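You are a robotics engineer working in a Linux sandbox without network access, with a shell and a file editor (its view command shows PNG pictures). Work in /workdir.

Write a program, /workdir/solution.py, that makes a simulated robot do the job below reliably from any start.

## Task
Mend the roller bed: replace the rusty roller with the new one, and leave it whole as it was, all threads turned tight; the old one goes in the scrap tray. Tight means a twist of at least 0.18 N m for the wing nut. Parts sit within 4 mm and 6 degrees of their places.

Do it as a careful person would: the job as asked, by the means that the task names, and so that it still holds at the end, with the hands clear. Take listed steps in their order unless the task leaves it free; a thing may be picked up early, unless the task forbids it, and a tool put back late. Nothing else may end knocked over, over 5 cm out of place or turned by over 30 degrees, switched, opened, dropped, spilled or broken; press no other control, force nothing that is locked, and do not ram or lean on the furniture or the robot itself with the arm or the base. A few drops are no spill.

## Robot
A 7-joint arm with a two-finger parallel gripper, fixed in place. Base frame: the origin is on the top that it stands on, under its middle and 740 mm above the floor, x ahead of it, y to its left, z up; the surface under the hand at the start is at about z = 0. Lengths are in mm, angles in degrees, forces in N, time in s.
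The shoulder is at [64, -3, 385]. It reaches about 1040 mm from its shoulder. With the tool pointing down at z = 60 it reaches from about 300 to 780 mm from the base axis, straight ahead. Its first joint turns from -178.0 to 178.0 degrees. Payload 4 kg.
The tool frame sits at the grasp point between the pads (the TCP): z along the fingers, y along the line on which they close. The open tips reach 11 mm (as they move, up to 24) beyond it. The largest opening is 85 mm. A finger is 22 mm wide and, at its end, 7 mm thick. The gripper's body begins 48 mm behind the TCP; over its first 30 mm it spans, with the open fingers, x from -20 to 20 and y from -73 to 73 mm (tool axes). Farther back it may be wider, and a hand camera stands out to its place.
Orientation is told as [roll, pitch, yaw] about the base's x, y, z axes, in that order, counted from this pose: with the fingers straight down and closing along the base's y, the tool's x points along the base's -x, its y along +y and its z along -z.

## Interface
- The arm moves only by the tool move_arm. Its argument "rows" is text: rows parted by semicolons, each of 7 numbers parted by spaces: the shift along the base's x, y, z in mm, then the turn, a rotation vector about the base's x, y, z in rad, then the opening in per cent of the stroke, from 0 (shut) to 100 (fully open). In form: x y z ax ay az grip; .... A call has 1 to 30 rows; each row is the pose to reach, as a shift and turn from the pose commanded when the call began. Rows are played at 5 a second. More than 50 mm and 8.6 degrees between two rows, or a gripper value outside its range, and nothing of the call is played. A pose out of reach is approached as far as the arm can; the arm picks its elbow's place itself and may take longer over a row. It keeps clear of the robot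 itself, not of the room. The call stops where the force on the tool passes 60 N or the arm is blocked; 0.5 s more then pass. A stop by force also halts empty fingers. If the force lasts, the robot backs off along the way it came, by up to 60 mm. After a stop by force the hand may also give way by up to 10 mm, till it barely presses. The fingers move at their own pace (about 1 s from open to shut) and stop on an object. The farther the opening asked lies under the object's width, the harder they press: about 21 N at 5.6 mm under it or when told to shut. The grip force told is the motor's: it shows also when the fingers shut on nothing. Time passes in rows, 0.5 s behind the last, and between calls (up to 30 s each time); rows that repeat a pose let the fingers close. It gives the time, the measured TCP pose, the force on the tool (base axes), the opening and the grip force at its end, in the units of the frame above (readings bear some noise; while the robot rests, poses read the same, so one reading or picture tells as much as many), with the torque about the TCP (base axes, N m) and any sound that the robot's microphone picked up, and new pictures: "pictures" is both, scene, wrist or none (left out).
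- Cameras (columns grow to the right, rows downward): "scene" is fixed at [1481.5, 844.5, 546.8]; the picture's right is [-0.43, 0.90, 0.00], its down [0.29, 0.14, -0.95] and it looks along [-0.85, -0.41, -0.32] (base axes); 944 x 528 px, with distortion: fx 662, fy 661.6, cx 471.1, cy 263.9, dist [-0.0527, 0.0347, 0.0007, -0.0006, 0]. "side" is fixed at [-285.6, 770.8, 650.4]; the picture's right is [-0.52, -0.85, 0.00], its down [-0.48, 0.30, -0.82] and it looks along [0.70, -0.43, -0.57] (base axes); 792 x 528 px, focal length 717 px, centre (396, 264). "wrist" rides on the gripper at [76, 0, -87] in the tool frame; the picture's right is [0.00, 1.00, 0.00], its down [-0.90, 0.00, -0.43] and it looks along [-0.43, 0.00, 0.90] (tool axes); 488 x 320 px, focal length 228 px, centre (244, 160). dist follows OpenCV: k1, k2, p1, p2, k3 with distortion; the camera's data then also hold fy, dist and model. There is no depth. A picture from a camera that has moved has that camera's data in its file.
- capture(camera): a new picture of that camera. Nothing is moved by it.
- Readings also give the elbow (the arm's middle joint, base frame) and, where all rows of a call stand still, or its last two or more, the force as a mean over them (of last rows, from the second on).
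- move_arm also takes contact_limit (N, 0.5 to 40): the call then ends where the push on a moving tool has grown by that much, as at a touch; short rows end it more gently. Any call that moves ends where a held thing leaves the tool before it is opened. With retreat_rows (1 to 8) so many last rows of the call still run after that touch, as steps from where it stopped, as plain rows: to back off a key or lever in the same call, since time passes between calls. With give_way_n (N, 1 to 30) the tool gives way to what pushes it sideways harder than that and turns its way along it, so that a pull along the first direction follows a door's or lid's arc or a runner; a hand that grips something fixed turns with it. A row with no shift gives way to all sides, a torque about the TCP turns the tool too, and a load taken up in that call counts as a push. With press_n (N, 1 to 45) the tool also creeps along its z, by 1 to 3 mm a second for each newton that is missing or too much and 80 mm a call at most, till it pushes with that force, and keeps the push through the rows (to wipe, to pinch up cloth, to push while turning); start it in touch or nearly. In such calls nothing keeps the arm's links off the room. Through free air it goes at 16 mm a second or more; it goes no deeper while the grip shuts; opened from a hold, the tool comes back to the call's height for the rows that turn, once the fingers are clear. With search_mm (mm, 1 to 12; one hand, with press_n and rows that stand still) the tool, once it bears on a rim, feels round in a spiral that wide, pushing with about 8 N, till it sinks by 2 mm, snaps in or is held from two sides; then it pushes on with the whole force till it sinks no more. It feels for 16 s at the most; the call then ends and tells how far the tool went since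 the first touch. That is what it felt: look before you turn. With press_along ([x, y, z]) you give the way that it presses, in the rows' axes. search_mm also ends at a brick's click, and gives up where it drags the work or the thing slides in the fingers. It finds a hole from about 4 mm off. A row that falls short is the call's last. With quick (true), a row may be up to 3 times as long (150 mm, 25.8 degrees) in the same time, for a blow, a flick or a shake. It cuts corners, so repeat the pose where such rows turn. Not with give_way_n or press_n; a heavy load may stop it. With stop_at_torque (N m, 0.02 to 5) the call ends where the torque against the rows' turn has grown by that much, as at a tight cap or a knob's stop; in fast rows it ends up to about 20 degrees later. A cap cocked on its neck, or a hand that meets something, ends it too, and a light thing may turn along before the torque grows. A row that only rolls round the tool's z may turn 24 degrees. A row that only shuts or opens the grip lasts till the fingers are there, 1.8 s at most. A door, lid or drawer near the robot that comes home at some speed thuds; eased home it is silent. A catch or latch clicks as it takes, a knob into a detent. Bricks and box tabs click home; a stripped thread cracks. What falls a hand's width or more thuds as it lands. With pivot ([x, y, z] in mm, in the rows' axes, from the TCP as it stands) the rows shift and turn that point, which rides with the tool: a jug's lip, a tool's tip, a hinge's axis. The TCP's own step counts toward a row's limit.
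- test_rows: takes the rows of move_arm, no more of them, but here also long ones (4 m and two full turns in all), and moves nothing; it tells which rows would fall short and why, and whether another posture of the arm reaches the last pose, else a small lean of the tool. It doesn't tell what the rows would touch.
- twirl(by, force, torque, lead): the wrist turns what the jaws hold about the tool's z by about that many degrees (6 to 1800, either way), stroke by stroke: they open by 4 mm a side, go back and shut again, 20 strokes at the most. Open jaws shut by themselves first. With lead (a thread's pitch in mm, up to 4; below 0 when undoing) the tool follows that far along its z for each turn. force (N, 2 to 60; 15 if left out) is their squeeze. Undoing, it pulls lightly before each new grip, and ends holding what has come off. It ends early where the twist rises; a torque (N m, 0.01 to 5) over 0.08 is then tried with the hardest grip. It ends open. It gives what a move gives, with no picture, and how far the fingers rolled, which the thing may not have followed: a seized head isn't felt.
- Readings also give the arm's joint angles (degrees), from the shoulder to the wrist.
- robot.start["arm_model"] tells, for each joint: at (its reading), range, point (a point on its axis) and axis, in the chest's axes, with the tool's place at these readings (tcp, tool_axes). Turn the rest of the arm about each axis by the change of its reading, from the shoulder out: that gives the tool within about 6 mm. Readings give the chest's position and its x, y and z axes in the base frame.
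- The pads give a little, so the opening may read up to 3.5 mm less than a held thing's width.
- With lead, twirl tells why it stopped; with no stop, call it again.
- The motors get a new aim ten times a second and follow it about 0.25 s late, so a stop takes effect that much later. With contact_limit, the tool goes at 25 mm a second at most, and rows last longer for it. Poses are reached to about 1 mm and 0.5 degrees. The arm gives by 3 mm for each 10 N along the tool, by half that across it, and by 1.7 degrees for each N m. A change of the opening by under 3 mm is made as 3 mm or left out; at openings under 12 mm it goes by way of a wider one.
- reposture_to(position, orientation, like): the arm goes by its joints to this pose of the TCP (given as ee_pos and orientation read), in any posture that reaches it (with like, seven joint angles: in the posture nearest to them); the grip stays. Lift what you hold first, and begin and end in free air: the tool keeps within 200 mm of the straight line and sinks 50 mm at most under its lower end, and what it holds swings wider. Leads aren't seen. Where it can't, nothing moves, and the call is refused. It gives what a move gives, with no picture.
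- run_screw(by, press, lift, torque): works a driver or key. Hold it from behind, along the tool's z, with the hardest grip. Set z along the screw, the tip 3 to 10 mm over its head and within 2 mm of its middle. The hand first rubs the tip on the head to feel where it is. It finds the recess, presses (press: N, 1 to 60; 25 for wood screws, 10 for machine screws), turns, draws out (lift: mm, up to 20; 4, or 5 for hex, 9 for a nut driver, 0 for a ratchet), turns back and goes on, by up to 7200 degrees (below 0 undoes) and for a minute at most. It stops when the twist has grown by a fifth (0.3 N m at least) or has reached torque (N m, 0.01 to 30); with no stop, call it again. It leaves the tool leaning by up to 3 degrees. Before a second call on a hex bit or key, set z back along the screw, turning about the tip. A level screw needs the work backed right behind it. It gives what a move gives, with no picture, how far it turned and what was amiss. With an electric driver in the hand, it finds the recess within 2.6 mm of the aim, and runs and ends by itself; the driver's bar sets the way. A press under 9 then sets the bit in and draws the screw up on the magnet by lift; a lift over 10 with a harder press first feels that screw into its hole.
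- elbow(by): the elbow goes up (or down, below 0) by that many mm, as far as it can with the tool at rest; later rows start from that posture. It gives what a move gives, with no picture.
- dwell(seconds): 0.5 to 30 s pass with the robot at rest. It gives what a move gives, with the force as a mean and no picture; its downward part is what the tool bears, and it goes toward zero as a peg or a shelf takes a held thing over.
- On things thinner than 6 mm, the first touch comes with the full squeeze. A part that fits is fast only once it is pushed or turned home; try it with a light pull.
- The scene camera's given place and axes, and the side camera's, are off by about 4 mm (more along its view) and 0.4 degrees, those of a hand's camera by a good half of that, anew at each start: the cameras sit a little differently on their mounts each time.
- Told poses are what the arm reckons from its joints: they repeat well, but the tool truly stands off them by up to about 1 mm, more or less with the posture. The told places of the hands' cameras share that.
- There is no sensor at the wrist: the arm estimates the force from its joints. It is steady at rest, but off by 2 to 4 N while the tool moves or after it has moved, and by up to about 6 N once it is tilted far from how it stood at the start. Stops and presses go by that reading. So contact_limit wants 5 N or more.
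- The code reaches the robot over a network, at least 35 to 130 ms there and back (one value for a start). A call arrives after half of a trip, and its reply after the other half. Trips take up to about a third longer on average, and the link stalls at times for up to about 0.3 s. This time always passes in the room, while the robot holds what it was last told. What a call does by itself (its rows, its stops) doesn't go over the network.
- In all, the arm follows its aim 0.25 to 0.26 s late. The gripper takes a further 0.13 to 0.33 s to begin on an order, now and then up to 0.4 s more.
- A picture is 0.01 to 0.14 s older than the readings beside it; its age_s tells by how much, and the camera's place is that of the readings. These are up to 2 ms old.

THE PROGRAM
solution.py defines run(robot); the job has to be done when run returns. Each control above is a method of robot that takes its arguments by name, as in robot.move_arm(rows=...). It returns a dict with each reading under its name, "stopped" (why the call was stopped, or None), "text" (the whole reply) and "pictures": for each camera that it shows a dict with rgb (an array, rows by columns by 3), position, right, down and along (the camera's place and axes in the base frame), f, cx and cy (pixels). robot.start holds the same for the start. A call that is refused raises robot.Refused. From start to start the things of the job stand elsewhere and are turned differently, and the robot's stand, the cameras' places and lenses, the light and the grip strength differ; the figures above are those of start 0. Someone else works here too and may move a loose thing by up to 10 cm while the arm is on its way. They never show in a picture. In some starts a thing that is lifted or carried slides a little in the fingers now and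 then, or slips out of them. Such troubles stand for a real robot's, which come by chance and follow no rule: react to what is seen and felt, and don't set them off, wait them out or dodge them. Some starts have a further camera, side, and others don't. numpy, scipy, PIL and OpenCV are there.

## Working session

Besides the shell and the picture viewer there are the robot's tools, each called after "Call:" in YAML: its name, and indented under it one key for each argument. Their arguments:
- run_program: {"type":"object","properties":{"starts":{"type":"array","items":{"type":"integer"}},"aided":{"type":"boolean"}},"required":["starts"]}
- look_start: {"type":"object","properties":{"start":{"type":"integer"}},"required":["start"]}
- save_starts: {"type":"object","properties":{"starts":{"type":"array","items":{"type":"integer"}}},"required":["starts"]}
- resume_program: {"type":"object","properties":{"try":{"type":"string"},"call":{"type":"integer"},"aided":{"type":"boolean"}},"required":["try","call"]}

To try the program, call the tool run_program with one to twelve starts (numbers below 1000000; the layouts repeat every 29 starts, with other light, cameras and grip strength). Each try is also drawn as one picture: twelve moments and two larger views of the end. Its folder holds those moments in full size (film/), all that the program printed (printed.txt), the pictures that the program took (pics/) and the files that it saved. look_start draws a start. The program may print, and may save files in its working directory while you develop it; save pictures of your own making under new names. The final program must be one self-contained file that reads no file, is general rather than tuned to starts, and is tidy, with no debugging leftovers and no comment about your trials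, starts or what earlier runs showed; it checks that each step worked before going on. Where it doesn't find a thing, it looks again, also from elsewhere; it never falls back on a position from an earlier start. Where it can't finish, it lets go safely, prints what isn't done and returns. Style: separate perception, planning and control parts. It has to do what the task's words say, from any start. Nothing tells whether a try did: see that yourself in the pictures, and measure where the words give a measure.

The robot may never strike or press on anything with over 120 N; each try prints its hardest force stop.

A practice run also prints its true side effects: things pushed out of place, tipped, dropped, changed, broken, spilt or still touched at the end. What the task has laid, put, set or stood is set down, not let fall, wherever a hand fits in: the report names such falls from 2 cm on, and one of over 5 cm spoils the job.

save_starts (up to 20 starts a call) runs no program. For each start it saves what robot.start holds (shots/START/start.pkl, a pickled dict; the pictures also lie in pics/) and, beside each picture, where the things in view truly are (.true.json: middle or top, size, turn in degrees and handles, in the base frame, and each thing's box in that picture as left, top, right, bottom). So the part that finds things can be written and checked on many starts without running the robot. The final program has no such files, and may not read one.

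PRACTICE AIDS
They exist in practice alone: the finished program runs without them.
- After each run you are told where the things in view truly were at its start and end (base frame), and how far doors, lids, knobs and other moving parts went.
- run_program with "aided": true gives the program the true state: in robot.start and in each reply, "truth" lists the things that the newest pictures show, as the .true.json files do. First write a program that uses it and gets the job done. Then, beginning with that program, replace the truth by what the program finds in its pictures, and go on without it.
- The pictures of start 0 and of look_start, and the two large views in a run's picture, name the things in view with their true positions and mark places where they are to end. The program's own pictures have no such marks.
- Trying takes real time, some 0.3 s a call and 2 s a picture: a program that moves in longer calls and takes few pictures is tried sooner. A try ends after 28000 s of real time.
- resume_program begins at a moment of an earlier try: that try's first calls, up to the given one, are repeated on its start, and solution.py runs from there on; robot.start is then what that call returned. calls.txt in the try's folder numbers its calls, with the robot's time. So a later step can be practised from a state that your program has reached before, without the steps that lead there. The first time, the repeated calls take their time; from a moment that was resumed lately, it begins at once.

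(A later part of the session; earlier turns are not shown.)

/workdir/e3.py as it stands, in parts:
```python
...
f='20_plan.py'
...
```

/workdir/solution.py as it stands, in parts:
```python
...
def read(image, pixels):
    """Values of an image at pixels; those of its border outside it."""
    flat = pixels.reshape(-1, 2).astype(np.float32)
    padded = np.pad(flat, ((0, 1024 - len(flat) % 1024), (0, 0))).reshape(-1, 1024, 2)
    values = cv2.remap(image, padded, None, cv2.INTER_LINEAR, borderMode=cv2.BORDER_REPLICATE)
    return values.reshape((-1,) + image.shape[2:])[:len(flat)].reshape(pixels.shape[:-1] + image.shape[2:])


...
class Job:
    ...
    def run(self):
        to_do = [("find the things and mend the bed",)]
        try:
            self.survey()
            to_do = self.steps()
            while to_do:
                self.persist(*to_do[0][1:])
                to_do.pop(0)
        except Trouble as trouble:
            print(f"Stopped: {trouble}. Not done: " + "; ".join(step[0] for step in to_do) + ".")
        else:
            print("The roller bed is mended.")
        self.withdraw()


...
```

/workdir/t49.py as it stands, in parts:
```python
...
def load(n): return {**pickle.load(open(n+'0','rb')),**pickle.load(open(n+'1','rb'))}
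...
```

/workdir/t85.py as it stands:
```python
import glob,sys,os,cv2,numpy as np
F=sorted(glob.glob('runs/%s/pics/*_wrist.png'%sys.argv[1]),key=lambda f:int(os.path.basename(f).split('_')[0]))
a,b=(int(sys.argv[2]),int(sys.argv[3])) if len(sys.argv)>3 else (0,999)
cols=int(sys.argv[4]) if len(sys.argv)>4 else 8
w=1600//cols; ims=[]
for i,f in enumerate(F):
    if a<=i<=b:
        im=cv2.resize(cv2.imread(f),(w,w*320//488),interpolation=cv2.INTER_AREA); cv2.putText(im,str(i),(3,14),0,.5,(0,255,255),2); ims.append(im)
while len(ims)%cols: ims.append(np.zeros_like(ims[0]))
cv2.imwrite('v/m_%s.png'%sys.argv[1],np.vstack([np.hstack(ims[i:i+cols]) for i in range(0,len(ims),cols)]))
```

View /workdir/v/m_077_start437.png

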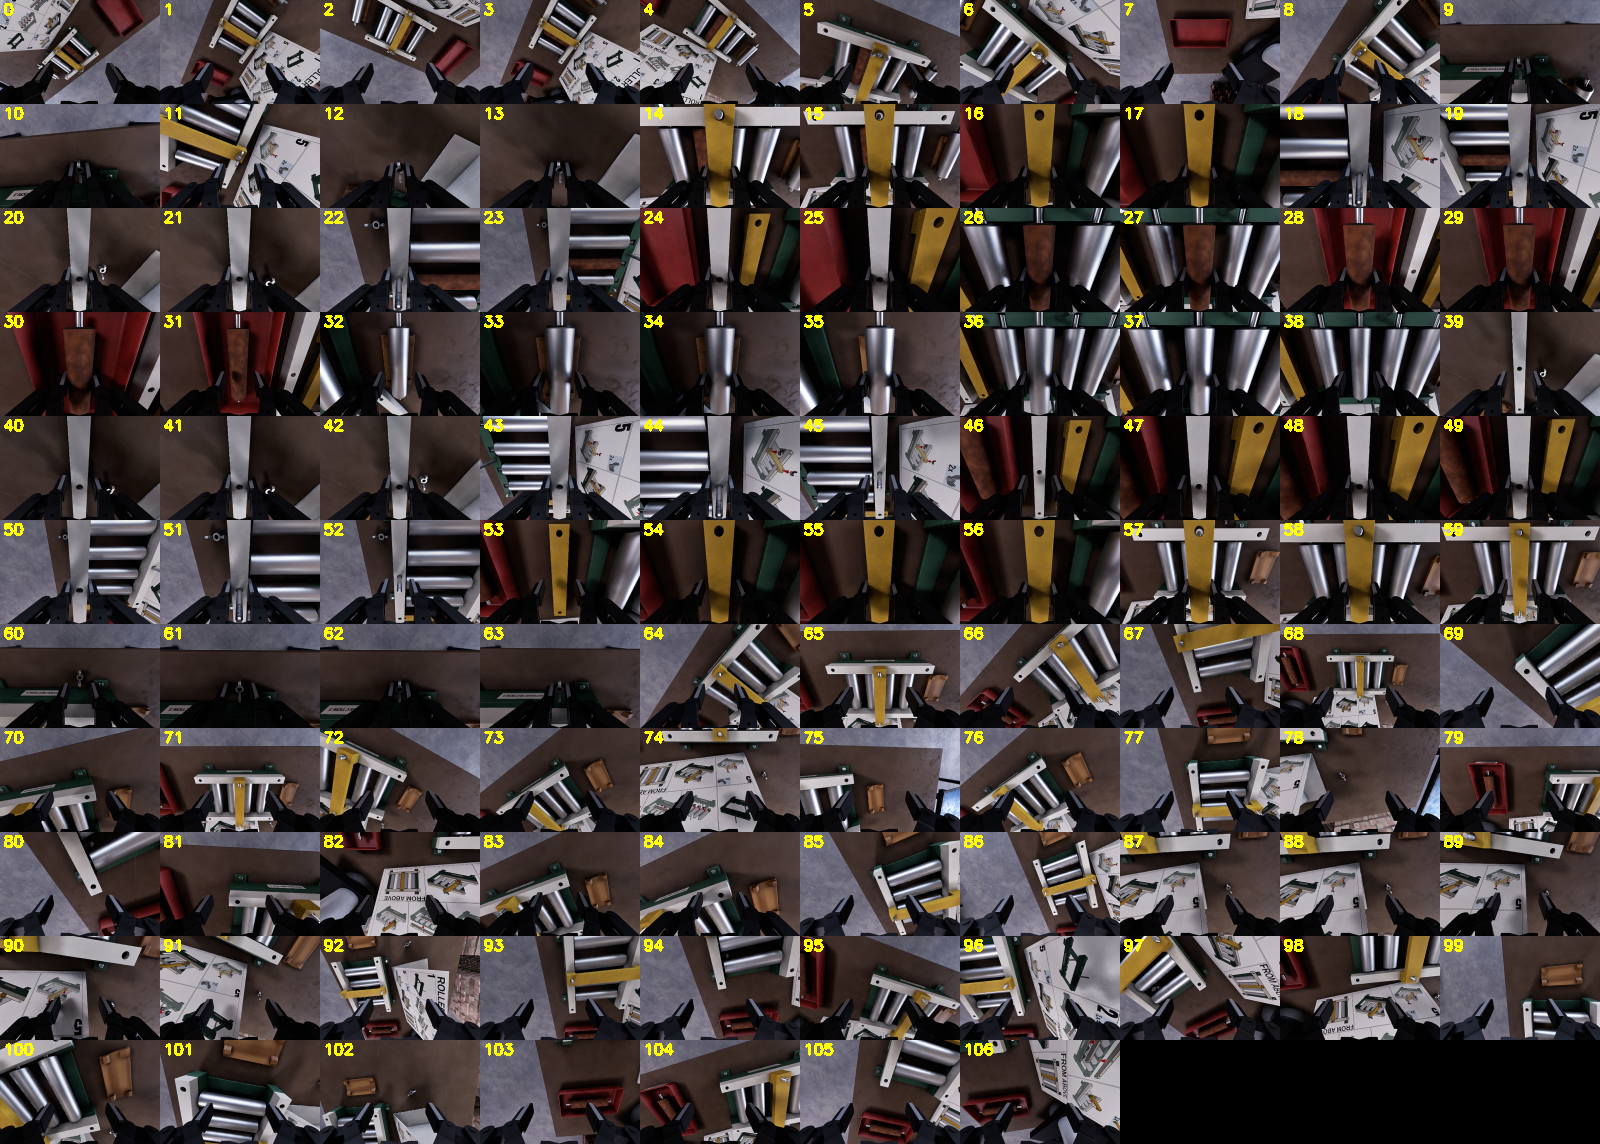

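```bash
cd /workdir && cat > t86.py <<'EOF'
import glob,re,collections,os
by=collections.OrderedDict()
for d in sorted(glob.glob('runs/0[3-9]*_start*')):
    if not os.path.exists(d+'/solution.py') or not os.path.exists(d+'/printed.txt'): continue
    src=open(d+'/solution.py').read()
    if len(re.findall(r'# ---- .*\(development\)',src)) or '_steps2' in src: continue
    p=open(d+'/printed.txt').read()
    run=d.split('/')[1][:3]; b=by.setdefault(run,dict(n=0,ok=0,drops=0,nut=0,f=[]))
    b['n']+=1; b['ok']+='is mended' in p; b['drops']+=p.count('DROP'); b['nut']+=p.count('DROP wing')
    if 'is mended' not in p: b['f'].append((d.split('start')[1],p[:75].replace('\n',' ')))
for r,b in by.items(): print(r,b)
print(sum(b['n'] for b in by.values()),sum(b['nut'] for b in by.values()),sum(b['drops'] for b in by.values()))
EOF
python3 t86.py | cut -c1-420
```

```text
033 {'n': 6, 'ok': 5, 'drops': 1, 'nut': 1, 'f': [('33', 'Stopped: the rusty roller could not be laid in the tray. Not done: lay the ')]}
040 {'n': 12, 'ok': 9, 'drops': 2, 'nut': 1, 'f': [('49', 'Stopped: the new roller is nowhere to be seen. Not done: find the things an'), ('54', 'Stopped: the roller bed is nowhere to be seen. Not done: find the things an'), ('56', 'Stopped: the bridge could not be set down. Not done: put back the bridge; t')]}
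042 {'n': 8, 'ok': 8, 'drops': 0, 'nut': 0, 'f': []}
043 {'n': 10, 'ok': 8, 'drops': 0, 'nut': 0, 'f': [('103', 'Stopped: the side guide is nowhere to be seen. Not done: put back a side gu'), ('107', 'Stopped: the roller bed is nowhere to be seen. Not done: find the things an')]}
044 {'n': 2, 'ok': 0, 'drops': 1, 'nut': 0, 'f': [('103', 'Stopped: the hand cannot get at the side guide. Not done: take off a side g'), ('107', 'Stopped: the roller bed is nowhere to be seen. Not done: find the things an')]}
045 {'n': 6, 'ok': 5, 'drops': 0, 'nut': 0, 'f': [('110', 'Stopped: the wing nut is seized. Not done: take off a wing nut; take off a ')]}
046 {'n': 5, 'ok': 0, 'drops': 0, 'nut': 0, 'f': [('110', ''), ('114', ''), ('115', ''), ('116', ''), ('117', '')]}
047 {'n': 10, 'ok': 10, 'drops': 5, 'nut': 2, 'f': []}
054 {'n': 12, 'ok': 12, 'drops': 6, 'nut': 0, 'f': []}
055 {'n': 12, 'ok': 12, 'drops': 6, 'nut': 3, 'f': []}
062 {'n': 12, 'ok': 11, 'drops': 2, 'nut': 0, 'f': [('222', 'Stopped: the hand did not get through. Not done: lay the rusty roller in th')]}
063 {'n': 6, 'ok': 6, 'drops': 1, 'nut': 0, 'f': []}
064 {'n': 6, 'ok': 6, 'drops': 2, 'nut': 1, 'f': []}
065 {'n': 12, 'ok': 12, 'drops': 7, 'nut': 1, 'f': []}
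066 {'n': 12, 'ok': 12, 'drops': 3, 'nut': 0, 'f': []}
067 {'n': 12, 'ok': 11, 'drops': 4, 'nut': 1, 'f': [('262', 'Stopped: the hand cannot get at the side guide. Not done: put back a side g')]}
068 {'n': 12, 'ok': 12, 'drops': 1, 'nut': 0, 'f': []}
069 {'n': 12, 'ok': 11, 'drops': 0, 'nut': 0, 'f': [('403', 'Stopped: the hand did not get through. Not done: find the things and mend t')]}
070 {'n': 1, 'ok': 0, 'drops': 0, 'nut': 0, 'f': [('403', 'Stopped: the hand did not get through. Not done: find the things and mend t')]}
071 {'n': 6, 'ok': 5, 'drops': 1, 'nut': 1, 'f': [('403', 'Stopped: the hand cannot get at the wing nut. Not done: take off a wing nut')]}
072 {'n': 1, 'ok': 1, 'drops': 1, 'nut': 1, 'f': []}
075 {'n': 12, 'ok': 12, 'drops': 0, 'nut': 0, 'f': []}
076 {'n': 12, 'ok': 12, 'drops': 0, 'nut': 0, 'f': []}
077 {'n': 5, 'ok': 4, 'drops': 0, 'nut': 0, 'f': [('437', 'Stopped: the wing nut is nowhere to be seen. Not done: turn a wing nut on a')]}
204 12 43
```

```bash
cd /workdir && cat > t87.py <<'EOF'
import glob,os,json,cv2,numpy as np
rows=[]
for d in sorted(glob.glob('runs/07[567]_start*')):
    F=sorted(glob.glob(d+'/pics/*_wrist.png'),key=lambda f:int(os.path.basename(f).split('_')[0]))
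    Z=[json.load(open(f[:-3]+'json'))['position'][2] for f in F]
    first=next(i for i in range(3,len(Z)) if Z[i]<200)
    on=[i for i in range(first,len(Z)-1) if Z[i]>262 and Z[i-1]<=330 and (Z[i]>330 or (Z[i+1]>185 and Z[i+1]<225 and i+2<len(Z) and 185<Z[i+2]<225)) ]
    on=[i for k,i in enumerate(on) if k==0 or i-on[k-1]>2]
    print(d[-3:],len(F),'after survey',len(F)-first,on)
    if d.endswith('437') or d.endswith('418'): continue
    for i in on:
        ims=[]
        for j in range(i-2,i+2):
            im=cv2.resize(cv2.imread(F[j]),(200,131),interpolation=cv2.INTER_AREA); cv2.putText(im,'%s:%d'%(d[-3:],j),(3,14),0,.5,(0,255,255),2); ims.append(im)
        rows.append(np.hstack(ims+[np.full((131,8,3),255,np.uint8)]))
if len(rows)%2: rows.append(np.zeros_like(rows[0]))
R=[np.hstack(rows[i:i+2]) for i in range(0,len(rows),2)]
cv2.imwrite('v/s0.png',np.vstack(R[:8])); 
if len(R)>8: cv2.imwrite('v/s1.png',np.vstack(R[8:]))
print(len(R))
EOF
python3 t87.py
```

```text
412 68 after survey 59 []
413 72 after survey 63 [65]
414 74 after survey 65 [35]
415 72 after survey 62 [33]
416 72 after survey 63 [40]
417 71 after survey 62 [32]
418 97 after survey 88 [23, 47, 54, 68, 90]
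419 72 after survey 63 [54]
420 68 after survey 59 []
421 68 after survey 59 []
422 68 after survey 59 []
423 75 after survey 66 [24, 41]
424 76 after survey 67 [37]
425 68 after survey 59 []
426 106 after survey 93 [19, 42, 45, 48, 57]
427 68 after survey 59 []
428 72 after survey 63 [65]
429 80 after survey 71 [13, 17]
430 77 after survey 68 [34, 45]
431 100 after survey 90 [14, 21, 75, 82]
432 68 after survey 59 []
433 72 after survey 63 [65]
434 70 after survey 61 []
435 68 after survey 59 []
436 71 after survey 59 []
437 107 after survey 98 [68, 79, 86, 92, 99]
438 68 after survey 59 []
439 74 after survey 65 [56]
440 68 after survey 59 []
13
```

View /workdir/v/s0.png

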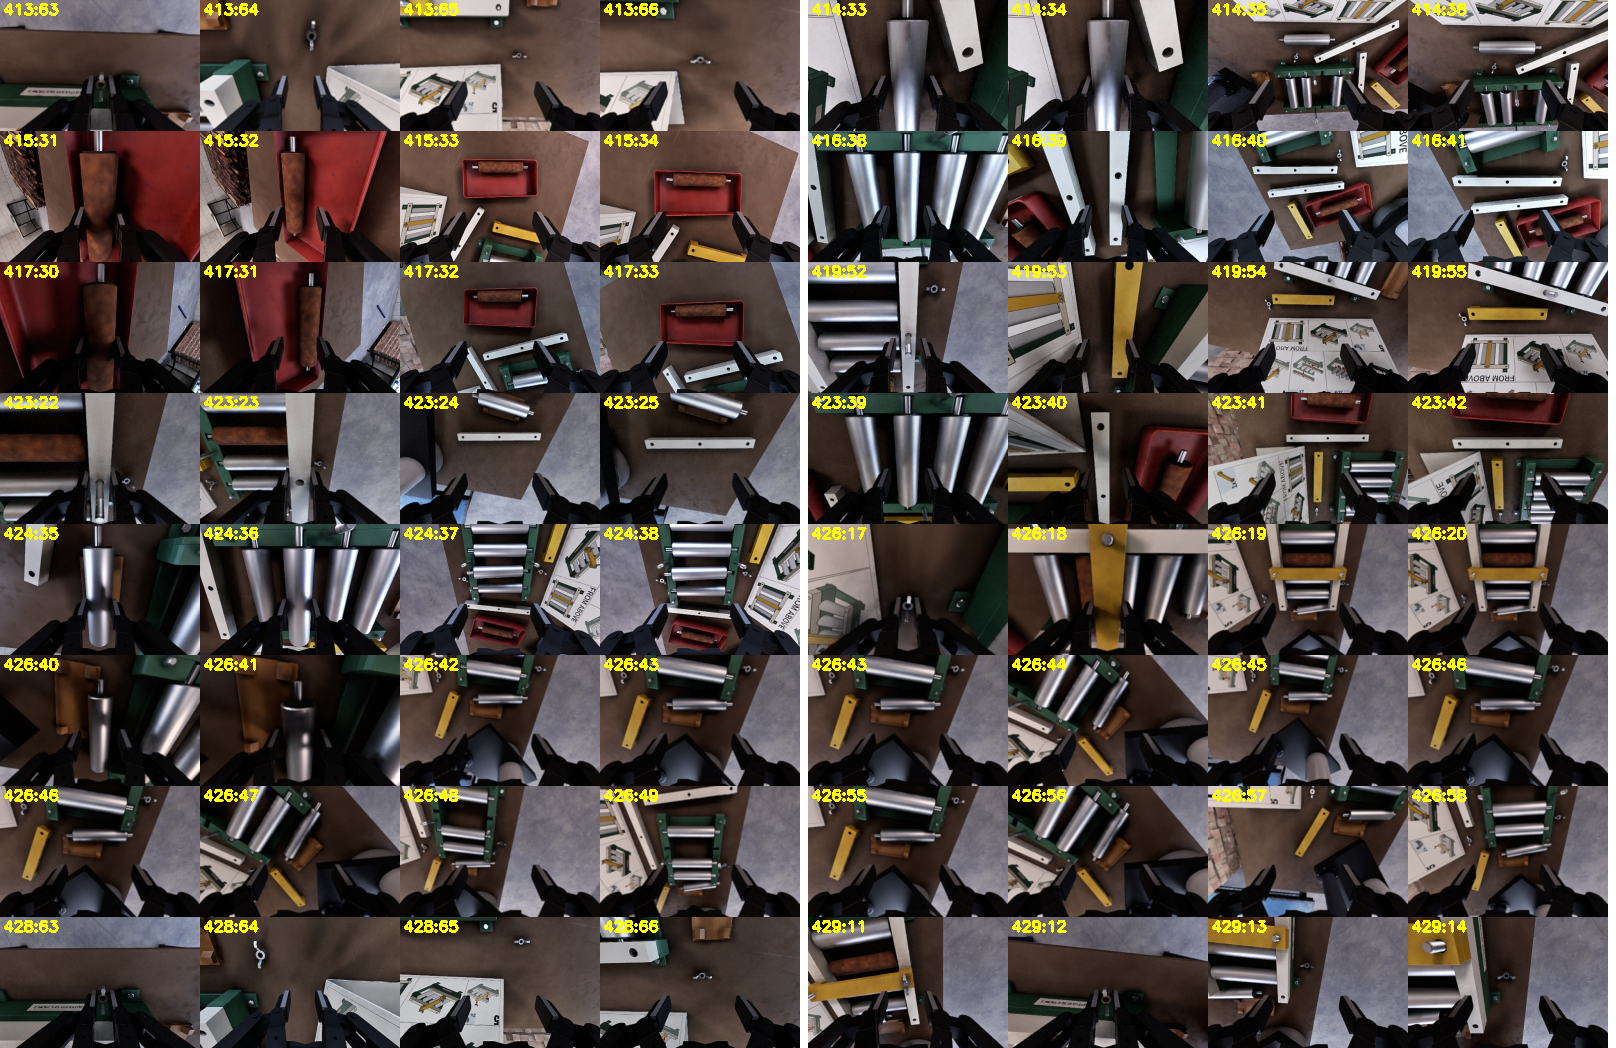

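View /workdir/v/s1.png

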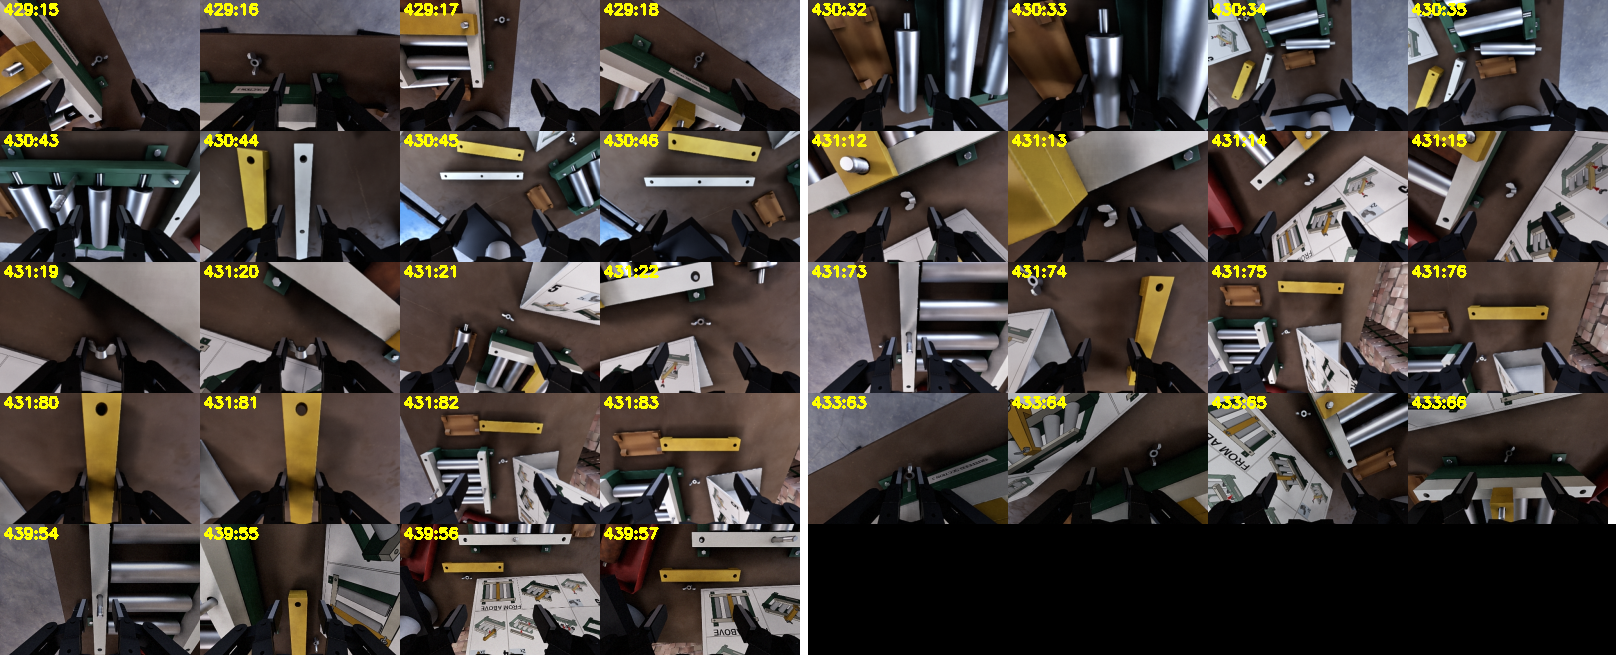

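```bash
cd /workdir && python3 t85.py 076_start426 39 74 6; cat src/12_find.py
```

```text
# ======================================================================================
# Perception: the things of the job
# ======================================================================================

FAINT, SURE, CLEAR = 0.56, 0.68, 0.85     # qualities of a fit: worth a closer look, enough to go by, beyond doubt
MOUNT_SLACK = (2.5, 2.5, 2.5, 0.3, 0.3, 0.3)


def spot_bed(views):
    """Rough poses that the whole bed may have, the likeliest first, from its bridge and guides."""
    bridge = grid([-9, 9], np.linspace(-80, 80, 9), [BRIDGE_TOP - 4])
    beside = grid([-45, 45], np.linspace(-60, 60, 4), [BRIDGE_TOP + 12])
    along = np.r_[np.linspace(-142, -40, 5), np.linspace(40, 142, 5)]
    guides = grid(along, [-RAIL_Y, RAIL_Y], [GUIDE_TOP - 3])
    outside = np.r_[grid(along, [-RAIL_Y - 30, RAIL_Y + 30], [GUIDE_TOP]),
                    grid([-170, 170], [-RAIL_Y, RAIL_Y], [GUIDE_TOP])]

    def score(view, poses):
        def share(name, points):
            return colour_share([view], name, placed(poses, points))
        return (share("yellow", bridge) + share("white", guides)
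                - 0.3 * share("yellow", beside) - 0.5 * share("white", outside)) / 2

    found = []
    for view in views:
        for blob in blobs(view.colour("yellow") > 0.5, 60)[:4]:
            centre = view.on_plane(blob, BRIDGE_TOP - 5).mean(0)
            if 200 < np.hypot(*centre[:2]) < 1000:
                poses = with_yaws(disc(centre, 60, 12), np.arange(0, 180, 5))
                start = poses[np.argmax(score(view, poses))]
                found.append(climb(lambda p: score(view, p), start, (6, 6, 2.5), 4))
    found.sort(key=lambda f: -f[1])
    return [Pose.flat(*pose) for pose, quality in found if quality > 0.45]


def find_bed(view):
    """The bed's pose in one view from above, or None."""
    for rough in spot_bed([view]):
        pose, quality = fit_edges([view], bed_outline, rough, (10, 10, 3, 0, 0, 5), spans=(8, 6, 4, 2))
        if quality > 0.5:
            return pose.at_height(0)
    return None


def calibrate(views, bed):
    """The bed's exact pose and the hand camera's mount, from views of the bed from several sides."""
    bed, quality = fit_edges(views, bed_outline, bed, (5, 5, 1, 0, 0, 2), mount_slack=MOUNT_SLACK)
    if quality < 0.55:
        raise Trouble("the bed does not look as it should")
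    return bed, views[0].mount


def find_rusty_slot(views, bed):
    """Where along the bed the rusty roller lies."""
    tops = np.array([grid(x + np.array([-8, 0, 8]), np.linspace(-60, 60, 9), [SLOT_Z + 17]) for x in SLOTS_X])
    rust = colour_share(views, "rust", bed(tops))
    if rust.max() < 0.3:
        raise Trouble("no roller of the bed looks rusty")
    return SLOTS_X[int(np.argmax(rust))]


def find_wings(view, seat):
    """The way in which the wings of a nut on its stud point: their upper rims show as lines of steel."""
    yaws, contrast = np.arange(0.0, 180.0, 3.0), 0.0
    rims = grid(np.r_[np.linspace(-17, -10, 5), np.linspace(10, 17, 5)], [0], [seat.p[2]])
    rims[:, 2] += np.interp(np.abs(rims[:, 0]), (HUB_RADIUS, 13.8), (HUB_TOP, NUT_SIZE[2]))
    lines = [placed(with_yaws(seat.p[None], yaws), rims + (0, across, 0)) for across in (-3.5, 0, 3.5)]
    for image in (view.tone("steel"), -view.tone("yellow")):
        left, middle, right = (view.sample(image, points) for points in lines)
        contrast += np.clip(middle - np.maximum(left, right), 0, 0.2).mean(1)
    return float(yaws[np.argmax(contrast)])


@dataclass
class Sighting:
    """How a thing may lie, and how well the pictures bear that out."""
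    quality: float
    kind: Kind
    pose: Pose


def lying_slack(kind):
    """How far off a thing that lies somewhere may be from a first guess."""
    return (8, 8, 6, 0, 2, 5) if kind.round else (8, 8, 0.5, 0, 0, 8)


def sightings(views, kind, centre, radius, rest=Pose(), slack=None, count=4):
    """How a thing may lie within a radius of a point, the likeliest first."""
    guesses = spot(views[:3], kind, disc(centre, radius, 1.25 * kind.grain), rest.raised(kind.lying_z), count)
    fits = [fit_edges(views, kind.outline, guess, slack or lying_slack(kind), (10, 6, 4, 2) if slack else (6, 4, 2))
            for guess in guesses]
    return sorted((Sighting(quality, kind, pose) for pose, quality in fits), key=lambda seen: -seen.quality)


def search(views, kind, centre, radius, least=SURE):
    """The pose of a thing that stands on the bench within a radius of a point, or None."""
    return next((seen.pose for seen in sightings(views, kind, centre, radius) if seen.quality > least), None)


def merit(views, seen, others, firm):
    """The quality of a sighting, less the shares of it that are hidden or would lie within other things.

    It is 0 for the wrong colour (steel has none of its own) and for a nut in mid-air.
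    A thing that is seen clearly may have knocked aside all but the firm ones of the others.
    """
    groups = seen.kind.outline(np.array([0.0, 0.0, 1e5]))
    points = seen.pose(np.concatenate([edges.points - 3 * edges.outs for edges in groups]))
    if groups[0].tone in ("white", "yellow", "rust"):
        shares = np.concatenate([view.sample(view.colour(groups[0].tone), points)[view.sees(points)] for view in views])
        if shares.sum() < 0.2 * len(shares):
            return 0.0
    beneath = seen.pose(grid([-8, 0, 8], [-8, 0, 8], [-6, -12]))
    if seen.kind.small and seen.pose.p[2] > 10 and not others.hold(beneath).any():
        return 0.0
    hidden = 1 - max(view.sees(points).mean() for view in views)
    within = (firm if seen.quality > CLEAR else others).hold(seen.pose(seen.kind.core)).mean()
    return seen.quality - 0.3 * hidden - within if within < 0.12 else 0.0


def search_fallen(views, kind, centre, radius, others, firm):
    """The likeliest Sighting, or None, of a part that may stand or lie anyhow, on the bench or on `others`."""
    if kind is NUT:
        rests, slack = [Pose((0, 0, z)) for z in (8, RAIL_TOP, GUIDE_TOP, BRIDGE_TOP)], (8, 8, 5, 0, 0, 8)
    else:
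        rests = [Pose((0, 0, z)) for z in (0, 30, 60, GUIDE_TOP)]
        rests += [Pose((0, 0, z), turn("y", way * pitch))
                  for z, pitch in ((25, 11), (45, 22), (65, 11)) for way in (-1, 1)]
        slack = (10, 10, 15, 0 if kind.round else 6, 10, 8)
    best, most = None, 0.0
    for raised, guesses in enumerate([[()], [(rest, slack, 2) for rest in rests]]):
        for way, guess in itertools.product([kind] + TOPPLED.get(kind, []), guesses):
            for seen in sightings(views, way, centre, radius, *guess):
                value = merit(views, seen, others, firm) - 0.06 * raised - 0.06 * (way is not kind and kind is not NUT)
                if value > most:
                    best, most = seen, value
        if most > CLEAR:
            break
    if best and not kind.round and best.pose.p[2] < 4 and best.pose.tilt < 8:
        level_pose = Pose.flat(*best.pose.p[:2], best.pose.yaw)
        best.pose = fit_edges(views, best.kind.outline, level_pose, lying_slack(kind))[0]
    return best


def propped(kind, pose):
    """Whether a part lies aslant on other things. It may then be rolled further than its outline shows."""
    return not kind.round and pose.tilt > 6


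def recheck(views, kind, pose):
    """The exact pose of a thing that should lie about here, or None if it is seen not to."""
    seen, quality = fit_edges(views, kind.outline, pose, lying_slack(kind), fewest=1)
    if quality > 0.6:
        return seen
    return pose if quality < 0 or (quality > 0.25 and (kind.small or propped(kind, pose))) else None


def find_in_hand(view, tool, kind, hold):
    """The pose of a held thing in the tool's frame, where it may have slid from `hold`; None if unclear.

    A nut is too small to show its height or tilt, so only its place and turn are fitted.
    """
    if kind is NUT:
        slack, starts = (3, 0.5, 0, 0, 0, 10), [hold.turned("z", wrap(hold.yaw, 180) + yaw) for yaw in (0, -22, 22)]
    else:
        slack = (5, 0.5, 3, 0, 4, 0.7)
        slides = itertools.product((0, -8, 8, -16, 16, -25, 25, -35, 35), (0, -5, 5, -10, 10), (0, 6))
        starts = [Pose((along, 0, down), turn("y", tilt)) @ hold for tilt, along, down in slides]
    best, most = None, SURE
    for start in starts:
        pose, quality = fit_edges([view], kind.outline, tool @ start, slack)
        if quality > most:
            best, most = tool.inverse() @ pose, quality
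        if most > CLEAR:
            break
    return best


class Bench:
    """A map of the bench top around the bed: how far it reaches and where it was seen bare."""

    CELL, REACH = 4.0, 560.0

    def __init__(self, views, bed):
        self.corner = bed.p[:2] - self.REACH
        offsets = np.arange(0, 2 * self.REACH, self.CELL)
        points = grid(self.corner[0] + offsets, self.corner[1] + offsets, [0]).reshape(len(offsets), -1, 3)
        points = points.transpose(1, 0, 2)
        bare = np.zeros(points.shape[:2], bool)
        guides = bed(grid([-110, -80, -50, 50, 80, 110], [-RAIL_Y, RAIL_Y], [GUIDE_TOP]))
        for view in views:
            if view.sees(guides).sum() >= 3:
                white = np.median(view.sample(view.rgb, guides[view.sees(guides)]), 0)
                red, green, blue = np.moveaxis(view.sample(cv2.blur(view.rgb, (3, 3)), points) / white + 0.01, -1, 0)
                warmth = np.log(red / blue)
                brown = (warmth > 0.14) & (warmth < 0.65) & (red > green) & (red > 0.08) & (red < 0.7)
                bare |= view.sees(points) & brown
        self.bare = ndimage.binary_closing(ndimage.binary_opening(bare, iterations=2), iterations=2)
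        patches = blobs(self.bare, 300)
        if not patches:
            raise Trouble("no free bench is in sight")
        self.top = np.zeros(bare.shape, np.uint8)
        cv2.fillConvexPoly(self.top, cv2.convexHull(np.concatenate(patches).astype(np.int32)), 1)
        self.edge = self.distance_map(self.top)

    def cells(self, points):
        return (points[..., :2] - self.corner) / self.CELL

    def at(self, values, points):
        """What a map holds under points."""
        return read(values.astype(np.float32), self.cells(points))

    def distance_map(self, inside):
        """For each cell, how far it lies within a region."""
        return (ndimage.distance_transform_edt(np.pad(inside, 1))[1:-1, 1:-1] - 0.5) * self.CELL

    def room_map(self, boxes):
        """For each cell, how far it lies from the boxes, seen from above."""
        free = np.ones(self.top.shape, np.uint8)
        for box in boxes:
            cv2.fillConvexPoly(free, cv2.convexHull(np.round(self.cells(box.points())).astype(np.int32)), 0)
        return self.distance_map(free)
```

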